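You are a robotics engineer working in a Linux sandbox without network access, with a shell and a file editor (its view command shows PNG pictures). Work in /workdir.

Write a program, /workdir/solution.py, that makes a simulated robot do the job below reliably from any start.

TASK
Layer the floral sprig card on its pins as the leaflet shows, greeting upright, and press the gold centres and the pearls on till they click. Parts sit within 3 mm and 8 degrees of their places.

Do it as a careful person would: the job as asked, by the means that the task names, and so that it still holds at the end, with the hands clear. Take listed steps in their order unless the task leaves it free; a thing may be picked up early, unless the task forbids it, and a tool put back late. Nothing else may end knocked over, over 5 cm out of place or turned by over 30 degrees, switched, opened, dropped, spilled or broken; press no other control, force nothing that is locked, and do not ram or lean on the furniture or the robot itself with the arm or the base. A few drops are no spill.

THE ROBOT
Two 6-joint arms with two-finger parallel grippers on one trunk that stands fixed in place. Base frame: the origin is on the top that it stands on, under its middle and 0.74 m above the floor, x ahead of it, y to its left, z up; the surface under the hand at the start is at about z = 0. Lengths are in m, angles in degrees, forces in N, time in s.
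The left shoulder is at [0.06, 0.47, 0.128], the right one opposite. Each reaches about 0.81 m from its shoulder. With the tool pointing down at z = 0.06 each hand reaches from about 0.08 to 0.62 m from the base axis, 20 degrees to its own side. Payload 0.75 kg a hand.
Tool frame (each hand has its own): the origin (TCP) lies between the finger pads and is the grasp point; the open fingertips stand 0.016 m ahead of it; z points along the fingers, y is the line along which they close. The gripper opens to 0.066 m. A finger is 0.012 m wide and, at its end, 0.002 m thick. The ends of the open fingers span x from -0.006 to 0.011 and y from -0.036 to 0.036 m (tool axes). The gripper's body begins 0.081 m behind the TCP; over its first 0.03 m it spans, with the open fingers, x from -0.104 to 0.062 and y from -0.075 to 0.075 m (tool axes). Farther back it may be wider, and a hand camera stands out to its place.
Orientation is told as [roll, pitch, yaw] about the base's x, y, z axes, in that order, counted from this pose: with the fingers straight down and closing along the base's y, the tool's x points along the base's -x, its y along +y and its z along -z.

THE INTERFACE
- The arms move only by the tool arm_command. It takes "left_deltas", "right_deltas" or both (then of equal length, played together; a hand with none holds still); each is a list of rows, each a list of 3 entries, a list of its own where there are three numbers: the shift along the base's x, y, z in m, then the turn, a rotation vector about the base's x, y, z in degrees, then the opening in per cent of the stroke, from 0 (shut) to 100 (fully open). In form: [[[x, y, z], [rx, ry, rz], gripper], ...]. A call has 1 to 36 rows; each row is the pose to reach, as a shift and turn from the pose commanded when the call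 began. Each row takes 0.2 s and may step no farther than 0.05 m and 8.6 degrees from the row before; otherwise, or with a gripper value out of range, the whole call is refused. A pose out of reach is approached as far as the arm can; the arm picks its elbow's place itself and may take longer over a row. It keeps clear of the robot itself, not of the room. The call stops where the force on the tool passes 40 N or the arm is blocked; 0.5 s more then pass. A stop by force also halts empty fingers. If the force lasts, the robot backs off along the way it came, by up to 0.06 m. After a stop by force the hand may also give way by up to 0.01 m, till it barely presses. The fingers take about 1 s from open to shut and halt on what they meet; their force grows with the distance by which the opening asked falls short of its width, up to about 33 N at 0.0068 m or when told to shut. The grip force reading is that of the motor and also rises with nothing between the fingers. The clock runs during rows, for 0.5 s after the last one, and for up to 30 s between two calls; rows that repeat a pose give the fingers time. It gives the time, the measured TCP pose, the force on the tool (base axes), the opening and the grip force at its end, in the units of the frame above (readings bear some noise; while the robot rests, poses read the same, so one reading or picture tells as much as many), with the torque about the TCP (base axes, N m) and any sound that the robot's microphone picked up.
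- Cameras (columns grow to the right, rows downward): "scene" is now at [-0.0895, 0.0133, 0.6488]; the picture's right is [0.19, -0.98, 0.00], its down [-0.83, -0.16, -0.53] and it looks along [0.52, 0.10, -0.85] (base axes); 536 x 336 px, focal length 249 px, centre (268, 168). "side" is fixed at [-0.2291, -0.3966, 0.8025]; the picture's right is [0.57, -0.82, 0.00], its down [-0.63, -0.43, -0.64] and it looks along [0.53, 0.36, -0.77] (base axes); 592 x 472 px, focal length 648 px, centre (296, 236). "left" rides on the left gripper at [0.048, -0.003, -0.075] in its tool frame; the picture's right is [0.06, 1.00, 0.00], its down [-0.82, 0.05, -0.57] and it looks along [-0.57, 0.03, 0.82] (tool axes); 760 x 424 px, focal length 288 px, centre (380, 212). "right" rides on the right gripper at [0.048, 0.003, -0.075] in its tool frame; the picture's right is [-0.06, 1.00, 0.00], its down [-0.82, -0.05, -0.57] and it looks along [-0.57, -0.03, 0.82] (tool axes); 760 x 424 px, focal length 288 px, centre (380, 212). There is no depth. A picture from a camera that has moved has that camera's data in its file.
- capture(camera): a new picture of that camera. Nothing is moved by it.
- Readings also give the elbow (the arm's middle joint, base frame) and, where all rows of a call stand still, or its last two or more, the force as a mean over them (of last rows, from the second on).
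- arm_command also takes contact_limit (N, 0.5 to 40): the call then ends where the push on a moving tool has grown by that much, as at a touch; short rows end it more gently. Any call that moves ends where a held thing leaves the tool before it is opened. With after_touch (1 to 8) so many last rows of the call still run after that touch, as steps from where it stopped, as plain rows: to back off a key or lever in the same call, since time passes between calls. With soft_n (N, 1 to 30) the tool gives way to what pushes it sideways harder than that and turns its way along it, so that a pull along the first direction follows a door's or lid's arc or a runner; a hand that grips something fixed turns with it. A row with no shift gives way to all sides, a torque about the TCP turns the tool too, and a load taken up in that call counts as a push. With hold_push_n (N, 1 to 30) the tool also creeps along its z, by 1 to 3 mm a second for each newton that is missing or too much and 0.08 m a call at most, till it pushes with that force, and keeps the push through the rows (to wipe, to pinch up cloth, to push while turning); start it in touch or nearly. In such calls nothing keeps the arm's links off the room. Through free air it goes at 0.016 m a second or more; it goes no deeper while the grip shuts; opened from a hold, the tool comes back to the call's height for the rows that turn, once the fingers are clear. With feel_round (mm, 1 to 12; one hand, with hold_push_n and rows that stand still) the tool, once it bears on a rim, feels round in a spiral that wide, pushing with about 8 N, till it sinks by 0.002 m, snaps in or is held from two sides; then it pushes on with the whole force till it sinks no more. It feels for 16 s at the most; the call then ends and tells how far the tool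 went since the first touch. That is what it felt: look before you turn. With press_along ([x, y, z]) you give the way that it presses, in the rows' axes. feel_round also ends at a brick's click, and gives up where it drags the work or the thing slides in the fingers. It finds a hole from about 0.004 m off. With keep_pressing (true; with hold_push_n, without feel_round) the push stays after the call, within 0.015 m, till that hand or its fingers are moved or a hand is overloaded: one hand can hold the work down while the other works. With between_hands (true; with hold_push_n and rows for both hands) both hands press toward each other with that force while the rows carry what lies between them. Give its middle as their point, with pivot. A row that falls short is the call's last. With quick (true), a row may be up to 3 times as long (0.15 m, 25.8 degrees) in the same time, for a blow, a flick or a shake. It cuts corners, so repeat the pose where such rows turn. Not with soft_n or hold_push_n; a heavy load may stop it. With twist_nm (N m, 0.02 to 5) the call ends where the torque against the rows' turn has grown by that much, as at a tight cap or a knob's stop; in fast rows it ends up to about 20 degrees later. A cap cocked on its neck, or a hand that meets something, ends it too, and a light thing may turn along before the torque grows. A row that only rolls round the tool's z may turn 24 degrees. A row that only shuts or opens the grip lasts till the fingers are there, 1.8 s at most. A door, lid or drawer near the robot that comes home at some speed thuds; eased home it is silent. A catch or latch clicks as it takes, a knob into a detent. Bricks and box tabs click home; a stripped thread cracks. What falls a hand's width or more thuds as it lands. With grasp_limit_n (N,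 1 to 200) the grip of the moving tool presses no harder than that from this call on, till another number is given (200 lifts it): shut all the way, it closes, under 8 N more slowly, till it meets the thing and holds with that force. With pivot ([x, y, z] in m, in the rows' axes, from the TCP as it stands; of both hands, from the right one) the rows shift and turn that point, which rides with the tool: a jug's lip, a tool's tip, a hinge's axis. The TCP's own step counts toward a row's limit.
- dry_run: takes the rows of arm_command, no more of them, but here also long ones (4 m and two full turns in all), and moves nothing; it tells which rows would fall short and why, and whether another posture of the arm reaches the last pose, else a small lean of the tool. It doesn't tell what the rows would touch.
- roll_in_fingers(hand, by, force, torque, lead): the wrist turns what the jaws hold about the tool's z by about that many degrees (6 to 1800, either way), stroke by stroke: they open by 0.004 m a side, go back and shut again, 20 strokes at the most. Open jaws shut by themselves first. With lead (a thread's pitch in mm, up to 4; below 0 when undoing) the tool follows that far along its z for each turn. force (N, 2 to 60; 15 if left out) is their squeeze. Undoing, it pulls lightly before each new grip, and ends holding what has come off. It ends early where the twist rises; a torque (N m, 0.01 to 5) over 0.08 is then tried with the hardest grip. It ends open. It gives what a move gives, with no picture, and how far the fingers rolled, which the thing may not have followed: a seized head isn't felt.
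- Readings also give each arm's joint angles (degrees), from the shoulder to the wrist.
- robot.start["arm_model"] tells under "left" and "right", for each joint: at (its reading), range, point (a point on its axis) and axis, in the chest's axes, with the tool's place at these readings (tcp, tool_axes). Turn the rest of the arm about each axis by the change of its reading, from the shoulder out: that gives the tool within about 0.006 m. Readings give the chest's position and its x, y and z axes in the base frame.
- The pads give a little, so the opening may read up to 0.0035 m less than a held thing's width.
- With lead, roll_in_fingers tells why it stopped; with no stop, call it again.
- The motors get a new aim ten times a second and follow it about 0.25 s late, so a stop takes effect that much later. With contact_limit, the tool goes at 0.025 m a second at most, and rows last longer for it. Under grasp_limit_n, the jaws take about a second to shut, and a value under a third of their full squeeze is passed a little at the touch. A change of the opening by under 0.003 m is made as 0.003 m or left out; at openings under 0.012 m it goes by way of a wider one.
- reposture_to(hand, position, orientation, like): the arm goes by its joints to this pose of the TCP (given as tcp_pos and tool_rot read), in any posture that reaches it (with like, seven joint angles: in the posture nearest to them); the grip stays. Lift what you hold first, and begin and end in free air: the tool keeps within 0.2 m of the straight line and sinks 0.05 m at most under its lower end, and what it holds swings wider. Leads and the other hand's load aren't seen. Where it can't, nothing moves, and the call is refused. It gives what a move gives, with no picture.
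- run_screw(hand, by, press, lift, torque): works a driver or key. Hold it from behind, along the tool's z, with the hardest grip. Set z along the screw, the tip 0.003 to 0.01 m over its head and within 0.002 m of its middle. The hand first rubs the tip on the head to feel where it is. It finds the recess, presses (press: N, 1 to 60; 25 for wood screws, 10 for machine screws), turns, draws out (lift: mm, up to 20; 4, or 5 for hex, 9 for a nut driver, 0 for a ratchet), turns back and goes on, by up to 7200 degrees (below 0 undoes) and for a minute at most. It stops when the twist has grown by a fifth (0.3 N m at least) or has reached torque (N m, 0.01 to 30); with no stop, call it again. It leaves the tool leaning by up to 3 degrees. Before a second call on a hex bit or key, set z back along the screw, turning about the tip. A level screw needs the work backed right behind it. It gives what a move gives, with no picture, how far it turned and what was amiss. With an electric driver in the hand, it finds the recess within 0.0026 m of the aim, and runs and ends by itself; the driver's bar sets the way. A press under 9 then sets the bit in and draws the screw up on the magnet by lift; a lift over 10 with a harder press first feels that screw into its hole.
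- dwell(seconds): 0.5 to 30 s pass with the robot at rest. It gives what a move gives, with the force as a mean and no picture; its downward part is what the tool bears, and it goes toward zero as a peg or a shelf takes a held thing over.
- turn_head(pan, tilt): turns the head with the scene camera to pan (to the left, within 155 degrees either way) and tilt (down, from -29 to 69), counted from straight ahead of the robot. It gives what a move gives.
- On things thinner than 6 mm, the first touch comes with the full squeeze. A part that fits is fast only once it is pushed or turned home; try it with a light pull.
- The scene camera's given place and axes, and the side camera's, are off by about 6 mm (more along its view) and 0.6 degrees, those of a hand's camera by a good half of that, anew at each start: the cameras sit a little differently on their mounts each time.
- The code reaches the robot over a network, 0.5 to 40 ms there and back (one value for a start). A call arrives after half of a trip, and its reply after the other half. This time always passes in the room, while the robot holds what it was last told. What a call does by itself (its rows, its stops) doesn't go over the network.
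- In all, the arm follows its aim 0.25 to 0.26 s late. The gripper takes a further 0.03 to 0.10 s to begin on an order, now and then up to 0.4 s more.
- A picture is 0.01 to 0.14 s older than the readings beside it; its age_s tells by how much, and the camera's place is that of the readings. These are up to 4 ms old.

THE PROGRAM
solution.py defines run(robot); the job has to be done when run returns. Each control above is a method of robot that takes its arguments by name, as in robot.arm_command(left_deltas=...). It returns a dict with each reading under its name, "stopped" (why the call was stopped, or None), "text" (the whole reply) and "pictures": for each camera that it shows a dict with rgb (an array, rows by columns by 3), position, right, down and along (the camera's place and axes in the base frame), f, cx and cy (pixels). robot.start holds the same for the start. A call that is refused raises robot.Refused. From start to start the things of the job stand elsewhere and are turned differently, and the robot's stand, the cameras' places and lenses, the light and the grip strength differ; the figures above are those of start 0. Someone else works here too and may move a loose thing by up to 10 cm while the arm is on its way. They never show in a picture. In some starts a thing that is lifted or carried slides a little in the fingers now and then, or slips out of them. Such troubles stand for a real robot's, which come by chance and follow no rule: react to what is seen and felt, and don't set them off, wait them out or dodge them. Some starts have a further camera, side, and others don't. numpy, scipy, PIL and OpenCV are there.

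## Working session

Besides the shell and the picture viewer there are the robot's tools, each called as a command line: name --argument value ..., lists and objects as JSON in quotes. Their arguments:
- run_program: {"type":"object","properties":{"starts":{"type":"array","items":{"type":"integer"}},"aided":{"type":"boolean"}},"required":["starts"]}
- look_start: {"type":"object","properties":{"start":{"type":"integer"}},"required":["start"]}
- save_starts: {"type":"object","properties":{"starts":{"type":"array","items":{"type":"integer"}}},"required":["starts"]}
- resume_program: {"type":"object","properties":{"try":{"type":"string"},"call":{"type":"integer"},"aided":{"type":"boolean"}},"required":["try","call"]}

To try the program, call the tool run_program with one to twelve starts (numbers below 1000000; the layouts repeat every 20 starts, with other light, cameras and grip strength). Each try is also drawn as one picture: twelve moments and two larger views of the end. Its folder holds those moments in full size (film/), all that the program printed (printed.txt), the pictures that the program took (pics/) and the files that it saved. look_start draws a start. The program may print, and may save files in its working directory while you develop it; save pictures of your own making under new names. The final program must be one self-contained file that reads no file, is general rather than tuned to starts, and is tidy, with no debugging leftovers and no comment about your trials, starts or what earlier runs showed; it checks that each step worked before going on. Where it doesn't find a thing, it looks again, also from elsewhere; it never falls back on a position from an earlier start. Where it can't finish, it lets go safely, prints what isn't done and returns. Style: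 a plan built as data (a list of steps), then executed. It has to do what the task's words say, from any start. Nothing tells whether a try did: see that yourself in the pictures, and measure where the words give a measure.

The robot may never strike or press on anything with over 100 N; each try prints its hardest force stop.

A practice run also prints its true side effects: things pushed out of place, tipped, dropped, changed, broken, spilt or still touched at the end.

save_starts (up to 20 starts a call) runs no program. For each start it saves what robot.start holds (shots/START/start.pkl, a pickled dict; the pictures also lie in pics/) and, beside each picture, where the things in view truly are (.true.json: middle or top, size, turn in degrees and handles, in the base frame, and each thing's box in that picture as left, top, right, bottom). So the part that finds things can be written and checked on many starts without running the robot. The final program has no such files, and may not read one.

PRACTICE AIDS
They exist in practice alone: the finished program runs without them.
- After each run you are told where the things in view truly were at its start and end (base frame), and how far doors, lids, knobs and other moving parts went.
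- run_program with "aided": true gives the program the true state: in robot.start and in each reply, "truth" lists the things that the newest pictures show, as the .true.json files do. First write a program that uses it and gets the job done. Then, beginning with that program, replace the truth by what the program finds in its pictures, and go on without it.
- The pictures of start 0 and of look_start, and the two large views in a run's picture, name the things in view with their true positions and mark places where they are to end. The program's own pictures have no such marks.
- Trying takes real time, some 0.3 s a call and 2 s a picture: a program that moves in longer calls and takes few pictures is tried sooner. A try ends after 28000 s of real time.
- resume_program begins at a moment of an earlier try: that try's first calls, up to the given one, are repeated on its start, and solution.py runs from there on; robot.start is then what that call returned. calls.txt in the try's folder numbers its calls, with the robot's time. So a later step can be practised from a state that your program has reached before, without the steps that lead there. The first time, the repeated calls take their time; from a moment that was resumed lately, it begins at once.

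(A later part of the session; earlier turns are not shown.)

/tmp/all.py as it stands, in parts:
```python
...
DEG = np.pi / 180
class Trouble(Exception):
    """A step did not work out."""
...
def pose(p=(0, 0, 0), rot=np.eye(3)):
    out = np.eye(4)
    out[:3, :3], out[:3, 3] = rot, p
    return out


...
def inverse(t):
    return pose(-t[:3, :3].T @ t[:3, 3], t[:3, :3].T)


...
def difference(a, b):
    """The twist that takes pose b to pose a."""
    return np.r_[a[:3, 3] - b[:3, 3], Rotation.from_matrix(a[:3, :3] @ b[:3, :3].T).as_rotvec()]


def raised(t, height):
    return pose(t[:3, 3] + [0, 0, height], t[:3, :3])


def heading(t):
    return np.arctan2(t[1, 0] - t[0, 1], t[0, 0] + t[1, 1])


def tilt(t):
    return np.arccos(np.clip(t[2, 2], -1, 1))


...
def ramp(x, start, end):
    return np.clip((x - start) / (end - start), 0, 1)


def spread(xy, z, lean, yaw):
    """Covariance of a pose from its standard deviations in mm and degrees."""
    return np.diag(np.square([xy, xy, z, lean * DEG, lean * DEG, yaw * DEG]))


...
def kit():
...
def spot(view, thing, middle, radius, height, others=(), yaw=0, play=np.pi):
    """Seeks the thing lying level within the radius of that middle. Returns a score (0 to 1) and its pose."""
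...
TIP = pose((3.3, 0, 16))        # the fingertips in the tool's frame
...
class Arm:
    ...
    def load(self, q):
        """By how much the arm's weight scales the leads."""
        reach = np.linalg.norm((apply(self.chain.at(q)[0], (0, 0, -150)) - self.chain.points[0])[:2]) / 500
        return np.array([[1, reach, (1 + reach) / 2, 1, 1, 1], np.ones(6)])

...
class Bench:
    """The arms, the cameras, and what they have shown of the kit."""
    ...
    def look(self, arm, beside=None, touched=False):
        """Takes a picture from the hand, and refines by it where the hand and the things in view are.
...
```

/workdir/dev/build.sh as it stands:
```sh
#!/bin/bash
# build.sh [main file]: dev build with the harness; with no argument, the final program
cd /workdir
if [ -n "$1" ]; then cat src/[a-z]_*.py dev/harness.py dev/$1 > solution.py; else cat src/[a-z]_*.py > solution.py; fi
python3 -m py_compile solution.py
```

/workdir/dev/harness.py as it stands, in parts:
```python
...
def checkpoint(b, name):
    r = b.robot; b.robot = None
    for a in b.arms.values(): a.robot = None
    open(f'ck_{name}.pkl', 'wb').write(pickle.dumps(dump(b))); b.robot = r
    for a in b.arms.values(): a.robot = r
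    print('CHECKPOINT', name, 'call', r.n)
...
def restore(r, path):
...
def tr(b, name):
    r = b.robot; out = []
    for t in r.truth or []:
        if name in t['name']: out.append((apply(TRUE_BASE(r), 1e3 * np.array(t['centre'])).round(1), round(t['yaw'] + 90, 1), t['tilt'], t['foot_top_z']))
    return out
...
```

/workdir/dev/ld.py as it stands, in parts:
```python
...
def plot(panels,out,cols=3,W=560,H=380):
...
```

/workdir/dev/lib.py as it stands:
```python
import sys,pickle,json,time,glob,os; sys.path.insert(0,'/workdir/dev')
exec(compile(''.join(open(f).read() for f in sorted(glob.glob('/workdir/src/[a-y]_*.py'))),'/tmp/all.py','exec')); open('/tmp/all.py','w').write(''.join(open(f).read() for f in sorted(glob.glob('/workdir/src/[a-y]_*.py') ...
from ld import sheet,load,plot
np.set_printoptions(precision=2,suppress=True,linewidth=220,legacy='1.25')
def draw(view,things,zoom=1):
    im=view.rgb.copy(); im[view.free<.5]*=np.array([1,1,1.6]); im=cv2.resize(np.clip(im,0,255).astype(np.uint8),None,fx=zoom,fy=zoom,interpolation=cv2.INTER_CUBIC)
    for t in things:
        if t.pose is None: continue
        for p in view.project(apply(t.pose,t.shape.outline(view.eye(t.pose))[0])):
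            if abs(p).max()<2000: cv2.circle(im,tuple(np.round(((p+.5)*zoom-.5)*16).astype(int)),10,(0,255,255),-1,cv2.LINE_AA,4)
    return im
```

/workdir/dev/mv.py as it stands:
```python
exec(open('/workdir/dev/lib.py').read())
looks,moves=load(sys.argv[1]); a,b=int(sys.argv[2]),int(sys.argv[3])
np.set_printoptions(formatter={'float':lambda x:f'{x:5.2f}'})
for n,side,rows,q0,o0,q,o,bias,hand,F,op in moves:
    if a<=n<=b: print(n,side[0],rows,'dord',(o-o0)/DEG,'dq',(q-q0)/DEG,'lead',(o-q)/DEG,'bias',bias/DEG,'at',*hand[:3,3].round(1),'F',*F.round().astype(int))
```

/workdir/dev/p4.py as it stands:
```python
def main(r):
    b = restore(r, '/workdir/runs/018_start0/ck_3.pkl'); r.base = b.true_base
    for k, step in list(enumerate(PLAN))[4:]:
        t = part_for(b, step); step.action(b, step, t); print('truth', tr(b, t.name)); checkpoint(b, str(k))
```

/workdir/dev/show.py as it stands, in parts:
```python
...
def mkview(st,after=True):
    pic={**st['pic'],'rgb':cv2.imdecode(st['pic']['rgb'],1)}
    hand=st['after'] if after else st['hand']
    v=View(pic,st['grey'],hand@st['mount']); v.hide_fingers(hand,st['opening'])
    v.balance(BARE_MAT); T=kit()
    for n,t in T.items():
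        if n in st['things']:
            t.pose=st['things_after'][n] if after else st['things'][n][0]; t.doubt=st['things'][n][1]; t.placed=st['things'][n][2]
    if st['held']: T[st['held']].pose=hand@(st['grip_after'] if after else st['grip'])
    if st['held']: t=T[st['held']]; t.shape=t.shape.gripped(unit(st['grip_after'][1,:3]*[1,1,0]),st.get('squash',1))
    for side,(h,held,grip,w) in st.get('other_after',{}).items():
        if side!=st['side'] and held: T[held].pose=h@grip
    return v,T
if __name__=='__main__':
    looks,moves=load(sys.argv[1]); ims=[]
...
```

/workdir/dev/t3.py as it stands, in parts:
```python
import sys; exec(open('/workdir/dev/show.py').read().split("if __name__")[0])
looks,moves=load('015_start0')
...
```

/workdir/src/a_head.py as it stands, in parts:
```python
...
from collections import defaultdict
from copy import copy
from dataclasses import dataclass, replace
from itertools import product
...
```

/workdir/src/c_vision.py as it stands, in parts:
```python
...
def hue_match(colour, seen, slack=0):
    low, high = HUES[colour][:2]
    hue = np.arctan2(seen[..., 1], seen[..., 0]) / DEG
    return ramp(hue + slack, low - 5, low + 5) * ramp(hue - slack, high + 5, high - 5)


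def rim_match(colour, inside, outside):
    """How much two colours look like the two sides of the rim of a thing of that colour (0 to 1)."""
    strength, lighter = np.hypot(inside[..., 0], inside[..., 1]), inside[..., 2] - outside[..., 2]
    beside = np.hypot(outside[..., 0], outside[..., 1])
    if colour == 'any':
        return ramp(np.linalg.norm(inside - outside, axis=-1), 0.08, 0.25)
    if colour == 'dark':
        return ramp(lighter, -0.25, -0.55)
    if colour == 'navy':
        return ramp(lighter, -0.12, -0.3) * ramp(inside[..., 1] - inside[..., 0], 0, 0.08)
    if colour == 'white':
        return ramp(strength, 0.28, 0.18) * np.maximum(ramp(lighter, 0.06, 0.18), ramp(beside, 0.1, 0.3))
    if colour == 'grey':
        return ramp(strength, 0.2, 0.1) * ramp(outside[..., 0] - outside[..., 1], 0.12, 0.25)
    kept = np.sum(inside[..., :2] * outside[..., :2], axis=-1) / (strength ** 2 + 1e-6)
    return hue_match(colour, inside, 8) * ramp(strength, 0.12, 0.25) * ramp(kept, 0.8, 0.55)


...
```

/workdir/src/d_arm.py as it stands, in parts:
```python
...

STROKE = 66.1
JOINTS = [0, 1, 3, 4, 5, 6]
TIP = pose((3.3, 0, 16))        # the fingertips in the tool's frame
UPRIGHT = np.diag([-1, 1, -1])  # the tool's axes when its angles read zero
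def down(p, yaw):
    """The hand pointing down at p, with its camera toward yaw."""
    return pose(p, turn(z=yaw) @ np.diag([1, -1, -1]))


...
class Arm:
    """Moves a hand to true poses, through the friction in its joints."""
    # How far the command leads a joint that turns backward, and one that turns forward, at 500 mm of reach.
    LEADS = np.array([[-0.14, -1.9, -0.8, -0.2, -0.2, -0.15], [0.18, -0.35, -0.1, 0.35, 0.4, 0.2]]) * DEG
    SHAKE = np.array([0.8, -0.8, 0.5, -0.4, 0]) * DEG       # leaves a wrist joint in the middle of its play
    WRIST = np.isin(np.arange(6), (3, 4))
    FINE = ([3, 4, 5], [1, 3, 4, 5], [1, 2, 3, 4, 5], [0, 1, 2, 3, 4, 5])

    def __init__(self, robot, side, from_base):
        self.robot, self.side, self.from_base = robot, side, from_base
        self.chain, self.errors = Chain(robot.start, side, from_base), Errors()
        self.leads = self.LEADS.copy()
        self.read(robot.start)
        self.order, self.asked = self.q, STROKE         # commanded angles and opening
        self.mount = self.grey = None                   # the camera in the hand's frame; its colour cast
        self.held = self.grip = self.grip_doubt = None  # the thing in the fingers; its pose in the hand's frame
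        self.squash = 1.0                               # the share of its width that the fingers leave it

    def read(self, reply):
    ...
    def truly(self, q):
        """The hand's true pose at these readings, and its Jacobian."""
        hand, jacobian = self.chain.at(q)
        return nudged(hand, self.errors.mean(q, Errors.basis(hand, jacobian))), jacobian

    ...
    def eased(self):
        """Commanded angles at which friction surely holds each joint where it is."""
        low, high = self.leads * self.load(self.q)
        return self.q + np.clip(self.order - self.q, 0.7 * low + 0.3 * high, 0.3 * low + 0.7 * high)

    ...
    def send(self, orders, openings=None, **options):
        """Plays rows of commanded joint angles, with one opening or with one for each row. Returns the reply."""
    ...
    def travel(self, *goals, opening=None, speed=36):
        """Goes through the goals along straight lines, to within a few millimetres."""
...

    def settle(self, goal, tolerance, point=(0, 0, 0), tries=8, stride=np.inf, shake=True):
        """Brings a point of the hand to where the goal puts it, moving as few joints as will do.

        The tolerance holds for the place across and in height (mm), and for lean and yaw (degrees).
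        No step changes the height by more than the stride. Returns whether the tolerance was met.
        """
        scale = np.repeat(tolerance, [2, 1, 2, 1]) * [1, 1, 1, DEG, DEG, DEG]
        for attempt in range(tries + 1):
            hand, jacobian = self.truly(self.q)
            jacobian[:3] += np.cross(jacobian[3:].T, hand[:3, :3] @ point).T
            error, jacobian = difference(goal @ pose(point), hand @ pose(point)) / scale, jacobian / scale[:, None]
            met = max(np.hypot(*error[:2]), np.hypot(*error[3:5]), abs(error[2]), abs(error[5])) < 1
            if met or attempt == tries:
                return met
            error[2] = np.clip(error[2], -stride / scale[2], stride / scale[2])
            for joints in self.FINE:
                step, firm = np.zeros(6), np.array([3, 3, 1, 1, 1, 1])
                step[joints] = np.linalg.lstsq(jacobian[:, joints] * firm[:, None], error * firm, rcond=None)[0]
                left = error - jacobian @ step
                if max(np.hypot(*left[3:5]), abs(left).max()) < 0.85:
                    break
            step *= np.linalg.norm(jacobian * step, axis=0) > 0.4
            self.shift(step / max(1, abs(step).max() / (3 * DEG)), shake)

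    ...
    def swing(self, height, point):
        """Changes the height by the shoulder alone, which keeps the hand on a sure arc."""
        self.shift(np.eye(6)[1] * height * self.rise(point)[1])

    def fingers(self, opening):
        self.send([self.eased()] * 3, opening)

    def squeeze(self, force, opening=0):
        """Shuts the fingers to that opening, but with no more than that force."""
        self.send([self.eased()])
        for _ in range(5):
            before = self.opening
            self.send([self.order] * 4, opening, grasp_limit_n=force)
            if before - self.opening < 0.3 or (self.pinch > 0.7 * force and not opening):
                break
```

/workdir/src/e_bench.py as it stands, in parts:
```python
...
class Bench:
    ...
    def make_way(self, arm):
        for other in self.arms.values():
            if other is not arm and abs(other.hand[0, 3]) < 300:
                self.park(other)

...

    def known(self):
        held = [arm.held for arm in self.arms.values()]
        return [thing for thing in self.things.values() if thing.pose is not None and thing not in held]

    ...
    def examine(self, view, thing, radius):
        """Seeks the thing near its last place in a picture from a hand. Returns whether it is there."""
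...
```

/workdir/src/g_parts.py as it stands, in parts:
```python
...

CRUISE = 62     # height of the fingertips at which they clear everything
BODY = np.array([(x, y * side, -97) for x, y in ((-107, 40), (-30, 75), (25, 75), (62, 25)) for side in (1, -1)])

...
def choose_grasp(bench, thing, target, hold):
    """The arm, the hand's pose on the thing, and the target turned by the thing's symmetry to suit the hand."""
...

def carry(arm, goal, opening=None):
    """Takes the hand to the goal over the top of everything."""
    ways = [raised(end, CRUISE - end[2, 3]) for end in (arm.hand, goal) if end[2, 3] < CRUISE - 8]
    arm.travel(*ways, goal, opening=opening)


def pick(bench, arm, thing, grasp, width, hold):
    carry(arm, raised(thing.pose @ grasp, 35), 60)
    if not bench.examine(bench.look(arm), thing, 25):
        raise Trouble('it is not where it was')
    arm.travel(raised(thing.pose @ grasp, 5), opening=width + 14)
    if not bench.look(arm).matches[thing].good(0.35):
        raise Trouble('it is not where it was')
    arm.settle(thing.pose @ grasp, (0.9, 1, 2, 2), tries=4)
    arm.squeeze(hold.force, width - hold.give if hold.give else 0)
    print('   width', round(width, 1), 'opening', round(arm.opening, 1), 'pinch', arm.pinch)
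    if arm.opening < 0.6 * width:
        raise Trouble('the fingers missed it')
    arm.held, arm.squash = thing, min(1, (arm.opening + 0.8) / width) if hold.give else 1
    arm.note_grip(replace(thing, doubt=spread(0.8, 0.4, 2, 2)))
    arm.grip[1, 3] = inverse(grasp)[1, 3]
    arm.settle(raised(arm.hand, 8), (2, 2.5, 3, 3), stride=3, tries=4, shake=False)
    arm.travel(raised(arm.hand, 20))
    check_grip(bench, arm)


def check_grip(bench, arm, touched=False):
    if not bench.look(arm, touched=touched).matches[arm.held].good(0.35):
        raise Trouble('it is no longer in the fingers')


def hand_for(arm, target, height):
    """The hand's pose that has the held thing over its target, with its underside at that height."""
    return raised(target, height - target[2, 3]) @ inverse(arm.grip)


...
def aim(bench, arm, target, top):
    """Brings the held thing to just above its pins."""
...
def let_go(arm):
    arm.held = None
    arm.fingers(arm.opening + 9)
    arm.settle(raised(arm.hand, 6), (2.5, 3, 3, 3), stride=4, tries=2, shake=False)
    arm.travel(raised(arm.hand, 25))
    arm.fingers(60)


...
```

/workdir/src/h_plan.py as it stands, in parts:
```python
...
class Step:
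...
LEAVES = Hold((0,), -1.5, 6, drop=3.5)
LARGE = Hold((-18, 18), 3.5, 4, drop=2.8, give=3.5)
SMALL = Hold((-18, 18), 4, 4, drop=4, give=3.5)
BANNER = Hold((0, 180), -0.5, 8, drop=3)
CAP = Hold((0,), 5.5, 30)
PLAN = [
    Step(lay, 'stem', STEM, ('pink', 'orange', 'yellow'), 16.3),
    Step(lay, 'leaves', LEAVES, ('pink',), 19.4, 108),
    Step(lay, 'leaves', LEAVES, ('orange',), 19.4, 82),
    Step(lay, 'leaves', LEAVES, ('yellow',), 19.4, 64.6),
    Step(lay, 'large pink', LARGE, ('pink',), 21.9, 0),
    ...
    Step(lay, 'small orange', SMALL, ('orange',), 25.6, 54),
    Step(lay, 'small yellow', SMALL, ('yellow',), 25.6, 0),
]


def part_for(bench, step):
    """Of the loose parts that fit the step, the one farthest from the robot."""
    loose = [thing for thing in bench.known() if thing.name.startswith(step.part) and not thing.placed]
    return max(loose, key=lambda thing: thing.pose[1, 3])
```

```bash
cd /workdir; python3 - <<'E'
p='src/d_arm.py'; s=open(p).read()
a=s.index("    def squeeze(self")
s=s[:a]+'''    def squeeze(self, force, opening=0):
        """Shuts the fingers to that opening, but with no more than that force."""
        for _ in range(5):
            before = self.opening
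            with suppress(Trouble):     # a part that gives way is reported as having left the fingers
                self.send([self.eased()] * 4, opening, grasp_limit_n=force)
                if before - self.opening < 0.3 or (self.pinch > 0.7 * force and not opening):
                    break
'''
open(p,'w').write(s)
p='src/a_head.py'; s=open(p).read()
s=s.replace("from copy import copy\n","from contextlib import suppress\nfrom copy import copy\n")
open(p,'w').write(s)
p='src/h_plan.py'; s=open(p).read()
s=s.replace("give=3.5","give=5")
open(p,'w').write(s)
E
dev/build.sh p4.py;  python3 dev/mv.py 020_start0 5 32 | cut -c1-20,190-
```

```text
5 r 5 dord [-0.06  0 25.1 F -1 2 4
6 r 1 dord [ 0.00 -0 25.0 F 2 -1 -1
7 r 4 dord [ 0.00  0 25.1 F 2 -2 1
9 r 1 dord [-0.03 -0 25.1 F -1 0 -3
10 r 2 dord [ 0.00  7 25.3 F -2 1 -2
11 r 2 dord [ 0.00  8 25.4 F -2 1 -3
12 r 2 dord [ 0.00  9 25.5 F -1 1 -3
13 r 2 dord [ 0.00  0 25.5 F -1 1 -3
15 r 4 dord [ 0.00 -0 25.4 F -1 1 -3
16 r 1 dord [-0.02 -1 25.5 F -3 2 -3
18 r 1 dord [-0.03 -2 25.9 F -1 -1 -3
19 r 2 dord [ 0.00  3 26.2 F -2 1 -4
20 r 2 dord [ 0.00  3 26.3 F -2 2 -3
21 r 2 dord [ 0.00  3 26.4 F -2 1 -3
22 r 2 dord [ 0.00  4 26.5 F -1 0 -2
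23 r 2 dord [ 0.00  4 26.6 F -1 0 -2
25 r 4 dord [-0.01 -1 26.7 F -3 0 -2
26 r 5 dord [ 0.00  3 26.5 F 5 -4 -1
27 r 5 dord [-0.04  5 26.3 F 4 -2 0
28 r 5 dord [-0.11  2 25.9 F 4 -3 1
29 r 5 dord [-0.07  1 25.6 F 6 -6 0
30 r 1 dord [-0.08 -4 25.8 F 3 -2 -2
32 r 1 dord [-0.03 -2 26.7 F 1 -2 -3
```

resume_program --try "018_start0" --call 195 --aided true

```text
start 0: the program ran to its end; ended at 383 s after 117 calls; force stops 0; side effects: sprig pink small is still touched; sprig pink small does not stay where it was left; picture: runs/021_start0/film.png
truly, at the start (base frame, m): inked panel middle [0.198, 0.22, 0.024], turned -90.0 degrees; sprig stem middle [0.325, 0.223, 0.023], turned -90.0 degrees; leaf pair middle [0.343, -0.305, 0.022], turned -90.0 degrees; large pink blossom middle [0.255, -0.227, 0.026], turned -90.0 degrees; small pink blossom middle [0.167, -0.156, 0.025], turned -90.0 degrees; leaf pair middle [0.255, -0.305, 0.022], turned -90.0 degrees; large orange blossom middle [0.167, -0.227, 0.026], turned -90.0 degrees; small orange blossom middle [0.343, -0.156, 0.025], turned -90.0 degrees; leaf pair middle [0.167, -0.305, 0.022], turned -90.0 degrees; large yellow blossom middle [0.343, -0.227, 0.026], turned -90.0 degrees; small yellow blossom middle [0.255, -0.156, 0.025], turned -90.0 degrees; greeting banner middle [0.366, -0.01, 0.025], turned -90.0 degrees; gold flower centre middle [0.355, -0.097, 0.016], turned 70.0 degrees; gold flower centre middle [0.387, -0.114, 0.016], turned -179.0 degrees; gold flower centre middle [0.31, -0.01, 0.016], turned -90.0 degrees; white pearl middle [0.38, 0.124, 0.015], turned 123.0 degrees
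truly, at the end (base frame, m): inked panel middle [0.207, -0.009, 0.015], turned -90.0 degrees; sprig stem middle [0.208, -0.009, 0.018], turned -90.0 degrees; leaf pair middle [0.212, 0.033, 0.02], turned -162.0 degrees; large pink blossom middle [0.212, 0.031, 0.026], turned -89.0 degrees; small pink blossom middle [0.213, 0.032, 0.048], turned -54.0 degrees; leaf pair middle [0.228, -0.012, 0.02], turned 173.0 degrees; large orange blossom middle [0.228, -0.013, 0.026], turned -72.0 degrees; small orange blossom middle [0.343, -0.156, 0.025], turned -90.0 degrees; leaf pair middle [0.215, -0.056, 0.02], turned -26.0 degrees; large yellow blossom middle [0.216, -0.057, 0.026], turned -54.0 degrees; small yellow blossom middle [0.255, -0.156, 0.025], turned -90.0 degrees; greeting banner middle [0.366, -0.01, 0.025], turned -90.0 degrees; gold flower centre middle [0.355, -0.097, 0.016], turned 70.0 degrees; white pearl middle [0.38, 0.124, 0.015], turned 123.0 degrees; white pearl middle [0.31, -0.105, 0.015], turned -90.0 degrees; card base middle [0.207, -0.01, 0.022], turned -90.0 degrees
ettle True xy [0.8 0.2] z [ 1.7 -0.5] rot [-0.7  0.8 -0.4] F [-11.   4.  -3.]
  look 21 call 92 r at [48.  6. 37.] innov [ 0.22 -0.09 -0.3 ] hits 539 / 649 grip [-3.16 -1.34  3.81] is [45.44  8.3  32.98] [ 4.7  0.7 36.6] 57 72
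   sunk 3 off 0.6 depth 2.5
  settle True xy [0.6 1.3 0.9 0.4 0.7] z [-8.3 -8.5 -5.9 -1.6 -0.7] rot [-1.6  1.2 -0.6] F [ 1. -1.  4.]
  look 22 call 97 r at [48.  6. 30.] innov [0.26 0.08 0.26] hits 534 / 643 grip [-3.08 -1.3   3.71] is [45.67  7.72 25.81] [ 0.5 -1.9 36.2] 45 72
   sunk 10.8 off 0.4 depth 9.7
  settle True xy [0.  0.4 0.4] z [6.  3.9 1.5] rot [-0.  -0.1 -0. ] F [-6.  2. -5.]
  look 23 call 103 r at [48.  4. 60.] innov [-0.19  0.14 -0.02] hits 805 / 949
placed [-0.17 -0.22 -0.78  0.24 -0.27  0.15] Match(shown=65, hits=62)
truth [(array([47.,  8., 26.]), 36.0, 0, [0.022, 0.031])]
CHECKPOINT 6 call 103
small pink right pick yaw -18.095405076814778 place yaw 17.999999999999996 lean 0.0
  look 24 call 105 r at [143. -40.  63.] innov [-0.28  0.43 -0.02] hits 911 / 1233
  look 25 call 107 r at [145. -38.  32.] innov [0.   0.11 0.45] hits 698 / 932
  settle True xy [1.9 0.9 0.7] z [-7.3 -0.1  0.2] rot [0.2 0.2 0.2] F [-7.  1. -0.]
   width 31.4 opening 29.4 pinch 4.0
  settle True xy [0.  1.1 0.7] z [8.  4.8 1.6] rot [-0.2 -0.4 -0. ] F [-7.  2. -5.]
  look 26 call 115 r at [147. -39.  51.] innov [-0.04  0.03  0.07] hits 595 / 814 grip [-0.74  0.93  4.52] is [146.25 -39.81  46.46] [ 0.9  2.7 -0.5] 68 73
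  look 27 call 117 r at [-43.   6.  47.] innov [-0.2   0.24 -0.05] hits 317 / 422 grip [-0.68  0.96  4.57] is [-43.49   5.42  42.34] [-0.5 -0.1 36.1] 25 73
Traceback (most recent call last):
  File "solution.py", line 1340, in run
    try: main(r)
         ~~~~^^^
  File "solution.py", line 1354, in main
    t = part_for(b, step); step.action(b, step, t); print('truth', tr(b, t.name)); checkpoint(b, str(k))
                           ~~~~~~~~~~~^^^^^^^^^^^^
  File "solution.py", line 1225, in lay
    thread(bench, arm, target, step.top, step.top - step.seat - step.hold.drop)
    ~~~~~~^^^^^^^^^^^^^^^^^^^^^^^^^^^^^^^^^^^^^^^^^^^^^^^^^^^^^^^^^^^^^^^^^^^^^
  File "solution.py", line 1197, in thread
    aim(bench, arm, target, top)
    ~~~^^^^^^^^^^^^^^^^^^^^^^^^^
  File "solution.py", line 1186, in aim
    check_grip(bench, arm)
    ~~~~~~~~~~^^^^^^^^^^^^
  File "solution.py", line 1166, in check_grip
    raise Trouble('it is no longer in the fingers')
<run_path>.Trouble: it is no longer in the fingers

calls 117 pics 28 real 188
```

```bash
cd /workdir; cut -c1-200 runs/021_start0/printed.txt | head -62 | grep -v "^  settle True xy \[0\.  "; python3 dev/show.py 021_start0 2 5 12 14 21 22 26 27 crop=250,60,510,260 z=1.45 cols=4
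```

```text
large pink right pick yaw -18.029476826205396 place yaw -18.0 lean 0.0
  look 0 call 2 r at [216.  50.  60.] innov [ 0.19  0.49 -0.05] hits 986 / 1200
  look 1 call 4 r at [216.  48.  31.] innov [-0.19 -0.12 -0.05] hits 686 / 894
  settle True xy [0.5 0.1] z [-6.1 -0.4] rot [ 0.3  0.3 -0.1] F [-1.  1.  3.]
   call 7 ['stopped in row 4 (right hand): the held thing left the tool; the commanded pose is now the measured one']
   width 43.5 opening 38.1 pinch 0.7
  look 2 call 11 r at [213.  51.  56.] innov [-0.07  0.13 -0.07] hits 735 / 864 grip [-0.7   1.23  4.4 ] is [211.99  49.72  51.77] [ 2.6  1.8 -0.4] 114 122
  look 3 call 13 r at [-44.   7.  50.] innov [ 0.72 -0.17  0.88] hits 461 / 520 grip [-0.78  1.23  4.6 ] is [-44.61   5.66  45.46] [0.4 0.9 0.2] 115 123
  settle True xy [1.3 1.3 1.4 1.6 1.  1.1 0.4] z [-7.5 -0.4 -1.3  1.6  0.2 -0.2 -0.5] rot [ 0.1  0.5 -0.3] F [-9.  2. -2.]
  look 4 call 20 r at [-43.   7.  43.] innov [-0.24 -0.15 -0.01] hits 424 / 489 grip [-0.85  1.22  4.68] is [-43.82   5.42  38.45] [0.2 0.  0.4] 106 123
  settle True xy [0.4] z [-0.4] rot [-0.1  0.3 -0.4] F [-9.  2. -2.]
  settle True xy [0.4 0.5] z [-2.6 -0.9] rot [-0.   0.7 -0.4] F [12. -3.  2.]
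  look 5 call 23 r at [-41.   6.  38.] innov [ 0.06  0.01 -0.21] hits 417 / 494 grip [-0.7   1.23  4.64] is [-42.36   5.09  33.24] [-0.6 -1.5  0.4] 112 123
   sunk 3 off 0.6 depth 2.3
  settle True xy [0.6 1.2 1.6 0.8] z [-8.5 -7.1 -3.7  0.4] rot [ 0.7  2.  -0.4] F [ 9. -3.  1.]
  look 6 call 27 r at [-42.   6.  29.] innov [-0.09  0.21  0.12] hits 402 / 483 grip [-1.07  1.48  4.15] is [-42.8    4.88  24.86] [-2.   0.5  0.6] 100 125
   sunk 10.8 off 0.2 depth 10.6
  look 7 call 33 r at [-44.   8.  61.] innov [ 0.09  0.15 -0.  ] hits 558 / 640
placed [ 0.16 -0.25 -1.47  0.19  0.41  0.89] Match(shown=125, hits=121)
truth [(array([-41.,   4.,  26.]), 1.0, 0, [0.021, 0.031])]
CHECKPOINT 4 call 33
large orange right pick yaw -18.016237300978936 place yaw 0.0 lean 0.0
  look 8 call 35 r at [214. -39.  62.] innov [-0.21  0.24 -0.22] hits 992 / 1391
  look 9 call 37 r at [216. -39.  32.] innov [-0.28 -0.04  0.02] hits 578 / 917
  settle True xy [0.8 1.3 0.2] z [-8.  -1.3 -0.1] rot [0.4 0.6 0.7] F [ 1. -1. -0.]
   call 41 ['stopped in row 4 (right hand): the held thing left the tool; the commanded pose is now the measured one']
   width 37.8 opening 32.9 pinch 1.0
  look 10 call 46 r at [215. -41.  53.] innov [-0.05 -0.32  0.06] hits 651 / 969 grip [-1.47  0.83  4.7 ] is [213.57 -40.94  48.71] [ 2.8  1.8 -0.8] 82 91
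  look 11 call 48 r at [ 2. 22. 46.] innov [ 0.04  0.56 -0.01] hits 483 / 574 grip [-1.57  0.78  4.89] is [ 0.75 20.61 41.32] [ 0.3  0.7 17.8] 73 91
  settle True xy [0.9 1.2 0.6 0.5 0.7 0.6] z [-3.3  4.3  4.   2.9  1.6  0.4] rot [ 0.3 -0.3 -0.2] F [-12.   4.  -2.]
  look 12 call 54 r at [ 2. 22. 42.] innov [ 0.08 -0.12  0.01] hits 462 / 566 grip [-1.83  0.78  4.78] is [ 0.77 21.23 37.69] [ 0.5  1.6 18.4] 78 91
  settle True xy [0.7 0.4] z [ 0.3 -0. ] rot [ 0.3 -1.2 -0.5] F [ 0.  0. -2.]
  settle True xy [0.9 0.5] z [ 1.9 -0.6] rot [ 0.5 -1.1 -0.5] F [-11.   4.  -3.]
  look 13 call 58 r at [ 4. 22. 37.] innov [ 0.06 -0.1  -0.41] hits 457 / 565 grip [-2.58  1.07  4.27] is [ 1.76 20.73 33.14] [-1.1  6.1 19.2] 67 93
   sunk 3 off 0.4 depth 2.4
  settle True xy [0.4 1.  0.7 2.1 0.8] z [-8.4 -8.3 -5.7 -2.6 -0.2] rot [ 0.2 -0.1 -0.1] F [-1.  1.  3.]
  look 14 call 63 r at [ 4. 22. 30.] innov [ 0.38 -0.14  0.19] hits 451 / 562 grip [-2.48  1.3   4.25] is [ 1.68 20.67 25.18] [-2.   0.2 17.8] 63 89
   sunk 10.8 off 0.5 depth 10.3
  look 15 call 68 r at [-1. 22. 62.] innov [-0.08 -0.15 -0.01] hits 700 / 808
placed [ 0.01 -0.35 -0.71 -0.02  0.15 -0.07] Match(shown=85, hits=78)
truth [(array([ 3., 20., 26.]), 18.0, 0, [0.022, 0.031])]
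CHECKPOINT 5 call 68
large yellow right pick yaw -54.047044447188846 place yaw -18.00000000000001 lean 0.0
  look 16 call 70 r at [215. 135.  60.] innov [-0.01  0.55 -0.23] hits 228 / 297
  look 17 call 72 r at [215. 134.  29.] innov [-0.02 -0.13 -0.09] hits 129 / 146
  settle True xy [0.6 0.8 0.6 0.7] z [-4.8  1.5 -1.5 -0.2] rot [-0.1  0.3  0.5] F [-4.  3.  3.]
   width 33.2 opening 31.1 pinch 3.8
  look 18 call 82 r at [216. 132.  51.] innov [-0.21 -0.06  0.17] hits 151 / 190 grip [-2.   -0.97  4.02] is [215.5  134.01  46.97] [ 1.1  1.4 -2.6] 63 71
  look 19 call 84 r at [47.  6. 47.] innov [ 0.31  0.42 -0.11] hits 544 / 665 grip [-2.06 -1.02  4.13] is [45.48  7.69 43.14] [ 1.  -0.  36.2] 53 71
  settle True xy [0.5 0.5 1.1 0.7 0.6] z [-5.1  2.3  1.4 -0.4 -0.7] rot [-0.5  0.4 -0.6] F [ 4. -2. -4.]
  look 20 call 89 r at [47.  7. 43.] innov [-0.31 -0.07  0.08] hits 556 / 647 grip [-2.12 -1.08  4.17] is [45.69  8.24 38.77] [ 0.7 -0.6 36.6] 60 71
  settle True xy [0.3] z [-0.8] rot [-0.8  0.4 -0.6] F [ 4. -2. -4.]
  settle True xy [0.8 0.2] z [ 1.7 -0.5] rot [-0.7  0.8 -0.4] F [-11.   4.  -3.]
  look 21 call 92 r at [48.  6. 37.] innov [ 0.22 -0.09 -0.3 ] hits 539 / 649 grip [-3.16 -1.34  3.81] is [45.44  8.3  32.98] [ 4.7  0.7 36.6] 57 72
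   sunk 3 off 0.6 depth 2.5
  settle True xy [0.6 1.3 0.9 0.4 0.7] z [-8.3 -8.5 -5.9 -1.6 -0.7] rot [-1.6  1.2 -0.6] F [ 1. -1.  4.]
  look 22 call 97 r at [48.  6. 30.] innov [0.26 0.08 0.26] hits 534 / 643 grip [-3.08 -1.3   3.71] is [45.67  7.72 25.81] [ 0.5 -1.9 36.2] 45 72
```

View /workdir/v/s.png

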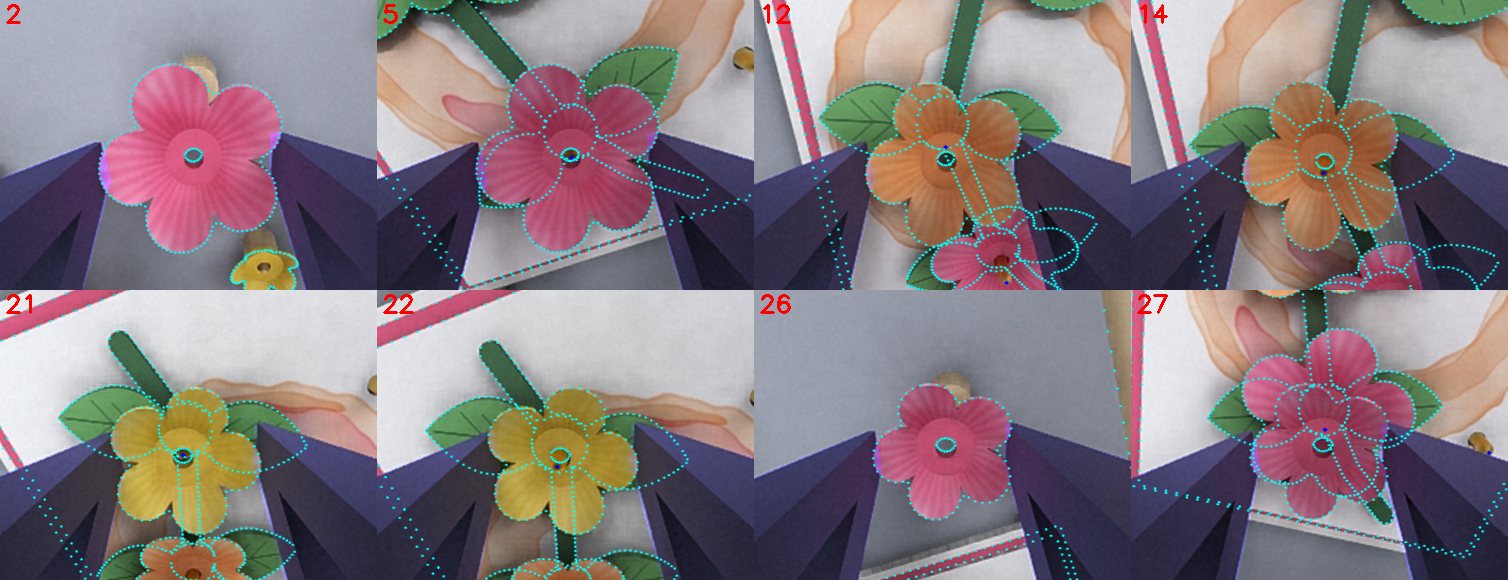

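```bash
cd /workdir; python3 - <<'E'
p='src/c_vision.py'; s=open(p).read()
s=s.replace("""    return hue_match(colour, inside, 8) * ramp(strength, 0.12, 0.25) * ramp(kept, 0.8, 0.55)""","""    ends = np.maximum(ramp(kept, 0.8, 0.55), 0.55 * ramp(np.linalg.norm(inside - outside, axis=-1), 0.05, 0.16))
    return hue_match(colour, inside, 8) * ramp(strength, 0.12, 0.25) * ends""")
open(p,'w').write(s)
E
cat > dev/rl.py <<'E'
"""Replays looks offline: rl.py RUN k k ..."""
import sys; exec(open('/workdir/dev/show.py').read().split("if __name__")[0])
class A(Arm):
    def __init__(s,st):
        s.st=st; s.side=st['side']; s.mount=st['mount']; s.grey=st['grey']; s.opening=st['opening']; s.grip=st['grip']; s.grip_doubt=st['grip_doubt']; s.squash=st.get('squash',1); s.h=st['hand']; s.held=None
    hand=property(lambda s:s.h)
    def doubt(s): return s.st['doubt']
    def learn(s,hand,*a): s.h=hand
def replay(st,**kw):
    b=Bench.__new__(Bench); b.things=kit(); b.card,b.mat=b.things['card'],b.things['mat']
    for n,(p,d,pl) in st['things'].items(): t=b.things[n]; t.pose,t.doubt,t.placed=p,d,pl
    b.rough={b.things[n] for n in st['rough']}; a=A(st); a.held=st['held'] and b.things[st['held']]; b.arms={a.side:a}
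    b.picture=lambda c:{**st['pic'],'rgb':cv2.imdecode(st['pic']['rgb'],1)}
    v=b.look(a,**kw); return b,a,v
if __name__=='__main__':
    looks,moves=load(sys.argv[1])
    for k in map(int,sys.argv[2:]):
        st=looks[k]; t0=time.time(); b,a,v=replay(st)
        print(k,'d',difference(a.hand,st['after'])[:3],round(time.time()-t0,2),'s',*((st['held'],a.grip[:3,3],'was',st['grip_after'][:3,3],Rotation.from_matrix((a.hand@a.grip)[:3,:3]).as_euler('xyz',degrees=True)) if a.held else ()),{t.name:(m.hits,int(m.shown)) for t,m in v.matches.items()})
E
python3 dev/rl.py 021_start0 3 4 11 12 19 20 26 27 24
```

```text
3 d [ 0. -0.  0.] 0.15 s large pink [-0.78  1.23  4.6 ] was [-0.78  1.23  4.6 ] [0.36 0.89 0.15] {'large pink': (115, 123), 'card': (43, 50), 'mat': (44, 45), 'panel': (48, 49), 'banner': (0, 18), 'leaves 2': (68, 78), 'leaves 3': (34, 37), 'stem': (37, 42), 'centre 2': (77, 78)}
4 d [ 0.01  0.   -0.01] 0.08 s large pink [-0.85  1.22  4.68] was [-0.85  1.22  4.68] [0.23 0.01 0.36] {'large pink': (105, 123), 'card': (49, 54), 'mat': (20, 25), 'panel': (45, 50), 'banner': (2, 10), 'leaves 2': (68, 80), 'leaves 3': (27, 30), 'stem': (34, 39), 'centre 2': (77, 78)}
11 d [ 0.  0. -0.] 0.12 s large orange [-1.58  0.78  4.87] was [-1.57  0.78  4.89] [ 0.18  0.71 17.73] {'large orange': (77, 91), 'card': (39, 61), 'mat': (13, 13), 'panel': (56, 67), 'banner': (11, 36), 'large pink': (56, 58), 'leaves 1': (49, 51), 'leaves 2': (52, 54), 'leaves 3': (20, 20), 'stem': (42, 46), 'centre 2': (73, 76)}
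12 d [ 0.  0. -0.] 0.12 s large orange [-1.85  0.78  4.79] was [-1.83  0.78  4.78] [ 0.48  1.7  18.36] {'large orange': (82, 91), 'card': (41, 62), 'mat': (0, 14), 'panel': (56, 66), 'banner': (0, 24), 'large pink': (61, 65), 'leaves 1': (49, 52), 'leaves 2': (43, 48), 'leaves 3': (21, 22), 'stem': (43, 46), 'centre 2': (73, 76)}
19 d [ 0. -0.  0.] 0.11 s large yellow [-2.06 -1.02  4.14] was [-2.06 -1.02  4.13] [ 1.01  0.01 36.21] {'large yellow': (62, 71), 'card': (81, 82), 'mat': (20, 20), 'panel': (81, 95), 'large pink': (78, 84), 'large orange': (63, 73), 'leaves 1': (47, 56), 'leaves 2': (26, 33), 'leaves 3': (17, 31), 'stem': (31, 42), 'centre 1': (0, 4), 'pearl 2': (54, 74)}
20 d [ 0. -0. -0.] 0.09 s large yellow [-2.12 -1.08  4.17] was [-2.12 -1.08  4.17] [ 0.66 -0.56 36.59] {'large yellow': (64, 71), 'card': (81, 81), 'mat': (14, 14), 'panel': (81, 95), 'large pink': (79, 84), 'large orange': (69, 76), 'leaves 1': (41, 48), 'leaves 2': (28, 35), 'leaves 3': (18, 31), 'stem': (31, 39), 'pearl 2': (57, 74)}
26 d [-0.01 -0.    0.  ] 0.12 s small pink [-0.74  0.93  4.52] was [-0.74  0.93  4.52] [ 0.92  2.72 -0.5 ] {'small pink': (68, 73), 'card': (29, 68), 'mat': (13, 13), 'panel': (13, 68), 'large pink': (120, 125), 'large orange': (78, 85), 'large yellow': (61, 65), 'small yellow': (18, 23), 'leaves 1': (56, 72), 'leaves 2': (53, 72), 'leaves 3': (40, 64), 'stem': (55, 86)}
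27 d [ 0.   -0.   -0.01] 0.1 s small pink [-0.73  0.93  4.61] was [-0.68  0.96  4.57] [-0.47 -0.08 36.26] {'small pink': (50, 73), 'card': (42, 57), 'mat': (28, 35), 'panel': (46, 55), 'large pink': (67, 72), 'large orange': (38, 41), 'leaves 2': (21, 23), 'leaves 3': (35, 37), 'stem': (25, 29)}
24 d [-0.01 -0.   -0.01] 0.11 s {'card': (81, 135), 'mat': (56, 58), 'panel': (61, 147), 'banner': (59, 72), 'large pink': (117, 125), 'large orange': (80, 85), 'large yellow': (62, 65), 'small pink': (60, 65), 'small yellow': (21, 25), 'leaves 1': (55, 74), 'leaves 2': (57, 72), 'leaves 3': (42, 60), 'stem': (53, 89), 'centre 2': (82, 82), 'pearl 1': (35, 80)}
```

```bash
cd /workdir; cat > dev/t6.py <<'E'
exec(open('/workdir/dev/lib.py').read())
W=pickle.load(open('/workdir/runs/018_start0/wr.pkl','rb'))+pickle.load(open('/workdir/runs/021_start0/wr.pkl','rb'))
P=[]
for side in ('right','left'):
    X=[];Y=[]
    for s,lead,J,hand,F,T in W:
        if s!=side: continue
        tcp=(hand@inverse(TIP))[:3,3]; T2=T+np.cross((tcp-hand[:3,3])/1e3,F)
        tau=J[:3].T@F/1e3+J[3:].T@T2; X.append(lead); Y.append(tau)
    X=np.array(X);Y=np.array(Y)
    for j in range(6):
        k,c=np.polyfit(X[:,j],Y[:,j],1); print(side,j,round(k,1),round(c,2),'res',np.std(Y[:,j]-k*X[:,j]-c).round(2),'sd',Y[:,j].std().round(2))
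        if side=='right': P.append((str(j),[(X[:,j]/DEG,Y[:,j],'.')]))
plot(P,'s')
E
python3 dev/t6.py
```

```text
right 0 -8.3 -0.0 res 0.29 sd 0.29
right 1 -77.9 -0.7 res 0.96 sd 1.3
right 2 -162.5 -0.7 res 1.69 sd 1.9
right 3 -1.4 -0.01 res 0.13 sd 0.13
right 4 -10.3 -0.14 res 1.28 sd 1.28
right 5 0.1 -0.0 res 0.04 sd 0.04
left 0 -25.5 -0.06 res 0.21 sd 0.22
left 1 -88.5 -1.0 res 0.95 sd 1.44
left 2 -246.3 -1.64 res 1.53 sd 2.13
left 3 0.6 -0.05 res 0.12 sd 0.12
left 4 -15.2 -0.02 res 1.41 sd 1.41
left 5 0.9 -0.0 res 0.04 sd 0.04
```

View /workdir/v/s.png

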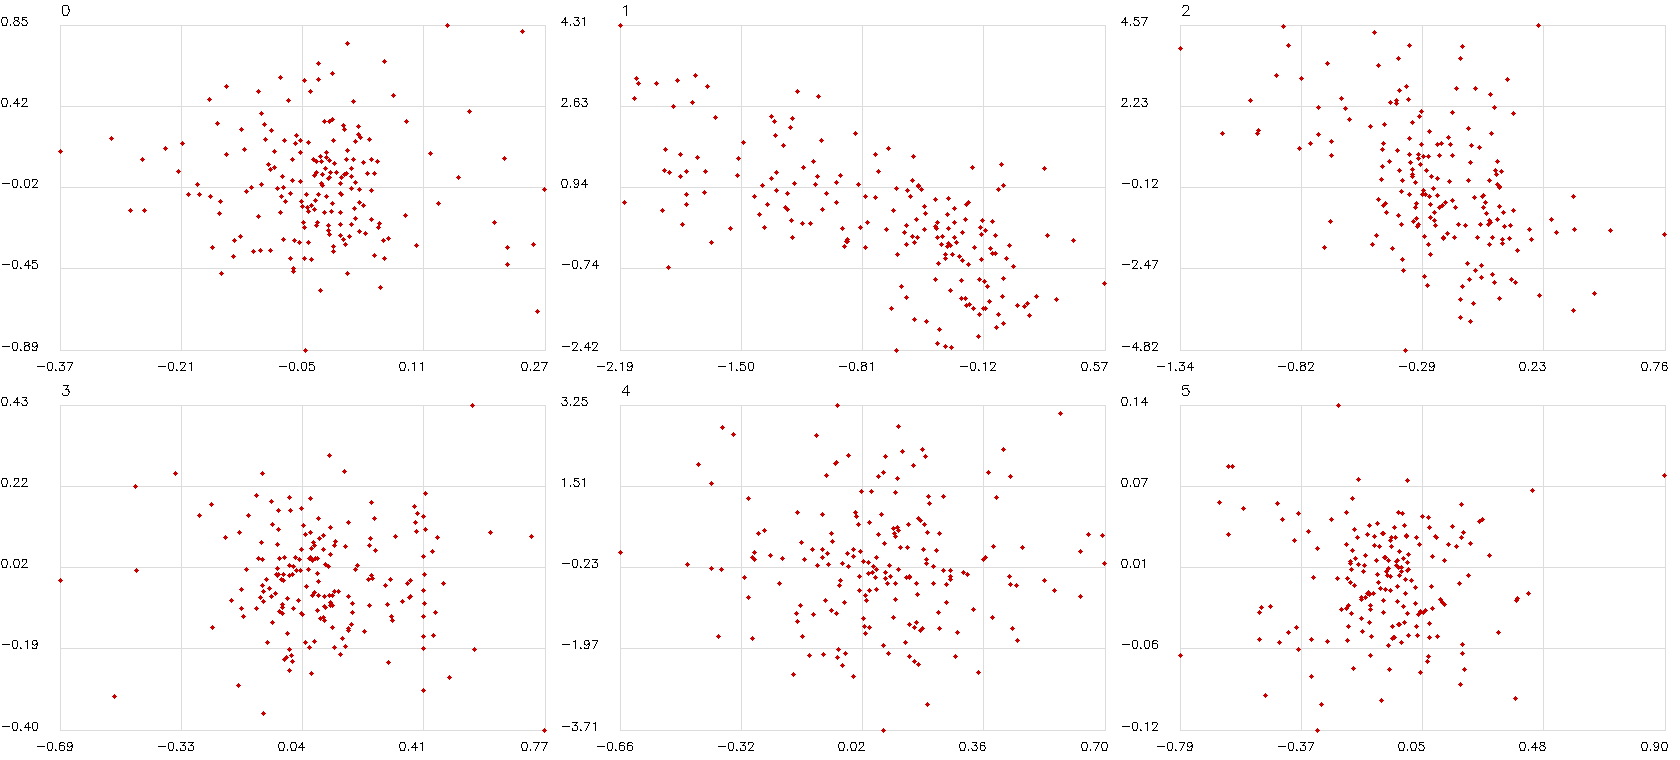

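```bash
cd /workdir; python3 - <<'E'
p='src/d_arm.py'; s=open(p).read()
s=s.replace('''    def fingers(self, opening):''','''    def push(self, start, force):
        """Presses straight down with about that force from the angles at the start. Returns the reply."""
        torque = -force * self.truly(start)[1][2] / 1e3
        low, high = self.leads * self.load(start)
        order = start + np.interp(torque, (-1, 1), (0, 1)) * (high - low) + low + torque / self.STIFFNESS
        return self.send(np.linspace(self.order, order, 5)[[1, 2, 3, 4, 4]])

    def fingers(self, opening):''')
s=s.replace('''    WRIST = np.isin''','''    STIFFNESS = np.array([43, 265, 227, 10, 37, 10])        # N m for each radian
    WRIST = np.isin''')
open(p,'w').write(s)
p='src/e_bench.py'; s=open(p).read()
s=s.replace('''    def known(self):''','''    def search(self, thing, near):
        """Goes over the mat with the hands' cameras, beginning near that place, till the thing is found."""
        thing.pose = None
        stations = product((-150, 150), (135, 40, -55))
        for x, y in sorted(stations, key=lambda station: np.hypot(*(near[:2] - station))):
            arm = self.arms['left' if x < 0 else 'right']
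            self.make_way(arm)
            arm.carry(down((x, y, 125), -90 * DEG), STROKE)
            view = self.look(arm)
            others = self.known()[2:]
            score, thing.pose = spot(view, thing, np.array([x, y + 10]), (190, 70), thing.rest, others)
            if score > 0.2 and self.examine(view, thing, 8):
                return self.rough.add(thing)
            thing.pose = None
        raise Trouble('it was not found')

    def known(self):''')
open(p,'w').write(s)
p='src/g_parts.py'; s=open(p).read()
a=s.index("def carry(arm"); b=s.index("def pick(")
s=s[:a]+s[b:]
s=s.replace("carry(arm, ","arm.carry(").replace("CRUISE = 62     # height of the fingertips at which they clear everything\n","")
s+='''

def press_on(bench, step, thing):
    arm, grasp, target, width = choose_grasp(bench, thing, step.target(thing), step.hold)
    print(thing.name, arm.side, 'pick yaw', heading(thing.pose @ grasp @ pose(rot=np.diag([1, -1, -1]))) / DEG, 'place yaw', heading(target @ grasp @ pose(rot=np.diag([1, -1, -1]))) / DEG, 'lean', 180 - tilt(grasp) / DEG)
    bench.make_way(arm)
    pick(bench, arm, thing, grasp, width, step.hold)
    arm.carry(hand_for(arm, target, step.top + 8))
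    aim(bench, arm, target, step.top)
    arm.swing(step.top - 3 - (arm.hand @ arm.grip)[2, 3], arm.grip[:3, 3])
    check_grip(bench, arm)
    start = arm.q
    for force in (3, 6, 10, 15, 20, 25, 30):
        reply = arm.push(start, force)
        print('   push', force, (arm.hand @ arm.grip)[:3, 3] - target[:3, 3], (difference(arm.hand, arm.truly(start)[0])[3:] / DEG).round(1), arm.force, {k: v for k, v in reply.items() if 'sound' in k or 'heard' in k})
        if 'click' in reply['text']:
            break
    arm.push(arm.q, 0)
    check_grip(bench, arm, True)
    let_go(arm)
    thing.pose, thing.doubt, thing.placed = target, spread(0.5, 3, 2, 0), True
    view = bench.look(arm)
    print('placed', difference(thing.pose, target) / [1, 1, 1, DEG, DEG, DEG], view.matches[thing])
'''
open(p,'w').write(s)
p='src/d_arm.py'; s=open(p).read()
s=s.replace('''    def settle(self''','''    def carry(self, goal, opening=None):
        """Goes to the goal over the top of everything."""
        ways = [raised(end, CRUISE - end[2, 3]) for end in (self.hand, goal) if end[2, 3] < CRUISE - 8]
        self.travel(*ways, goal, opening=opening)

    def settle(self''',1)
s=s.replace("STROKE = 66.1\n","STROKE = 66.1\nCRUISE = 62                     # the height at which the fingertips clear everything\n")
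open(p,'w').write(s)
p='src/h_plan.py'; s=open(p).read()
s=s.replace('''25.6, 0),
]''','''25.6, 0),
    Step(press_on, 'centre', CAP, ('pink',), 29.5),
    Step(press_on, 'centre', CAP, ('orange',), 29.5),
    Step(press_on, 'centre', CAP, ('yellow',), 29.5),
    Step(lay, 'banner', BANNER, ('left', 'right'), 16.3),
    Step(press_on, 'pearl', CAP, ('left',), 21.3),
    Step(press_on, 'pearl', CAP, ('right',), 21.3),
]''')
s=s[:s.index('''    loose = [thing for''')]+'''    loose = [thing for thing in bench.things.values() if thing.name.startswith(step.part) and not thing.placed]
    if all(thing.pose is None for thing in loose):
        bench.search(loose[0], np.array([0, 140]))
    return max((thing for thing in loose if thing.pose is not None), key=lambda thing: thing.pose[1, 3])
'''
open(p,'w').write(s)
E
cat > dev/p4.py <<'E'
def main(r):
    b = restore(r, '/workdir/runs/021_start0/ck_6.pkl'); r.base = b.true_base
    for k, step in list(enumerate(PLAN))[7:]:
        t = part_for(b, step); step.action(b, step, t); print('truth', tr(b, step.part)); checkpoint(b, str(k))
E
dev/build.sh p4.py; sed -n 296,300p runs/021_start0/calls.txt
```

```text
296 363.3 s arm_command
297 364.4 s arm_command
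298 364.4 s capture
299 368.0 s arm_command
300 368.0 s capture
```

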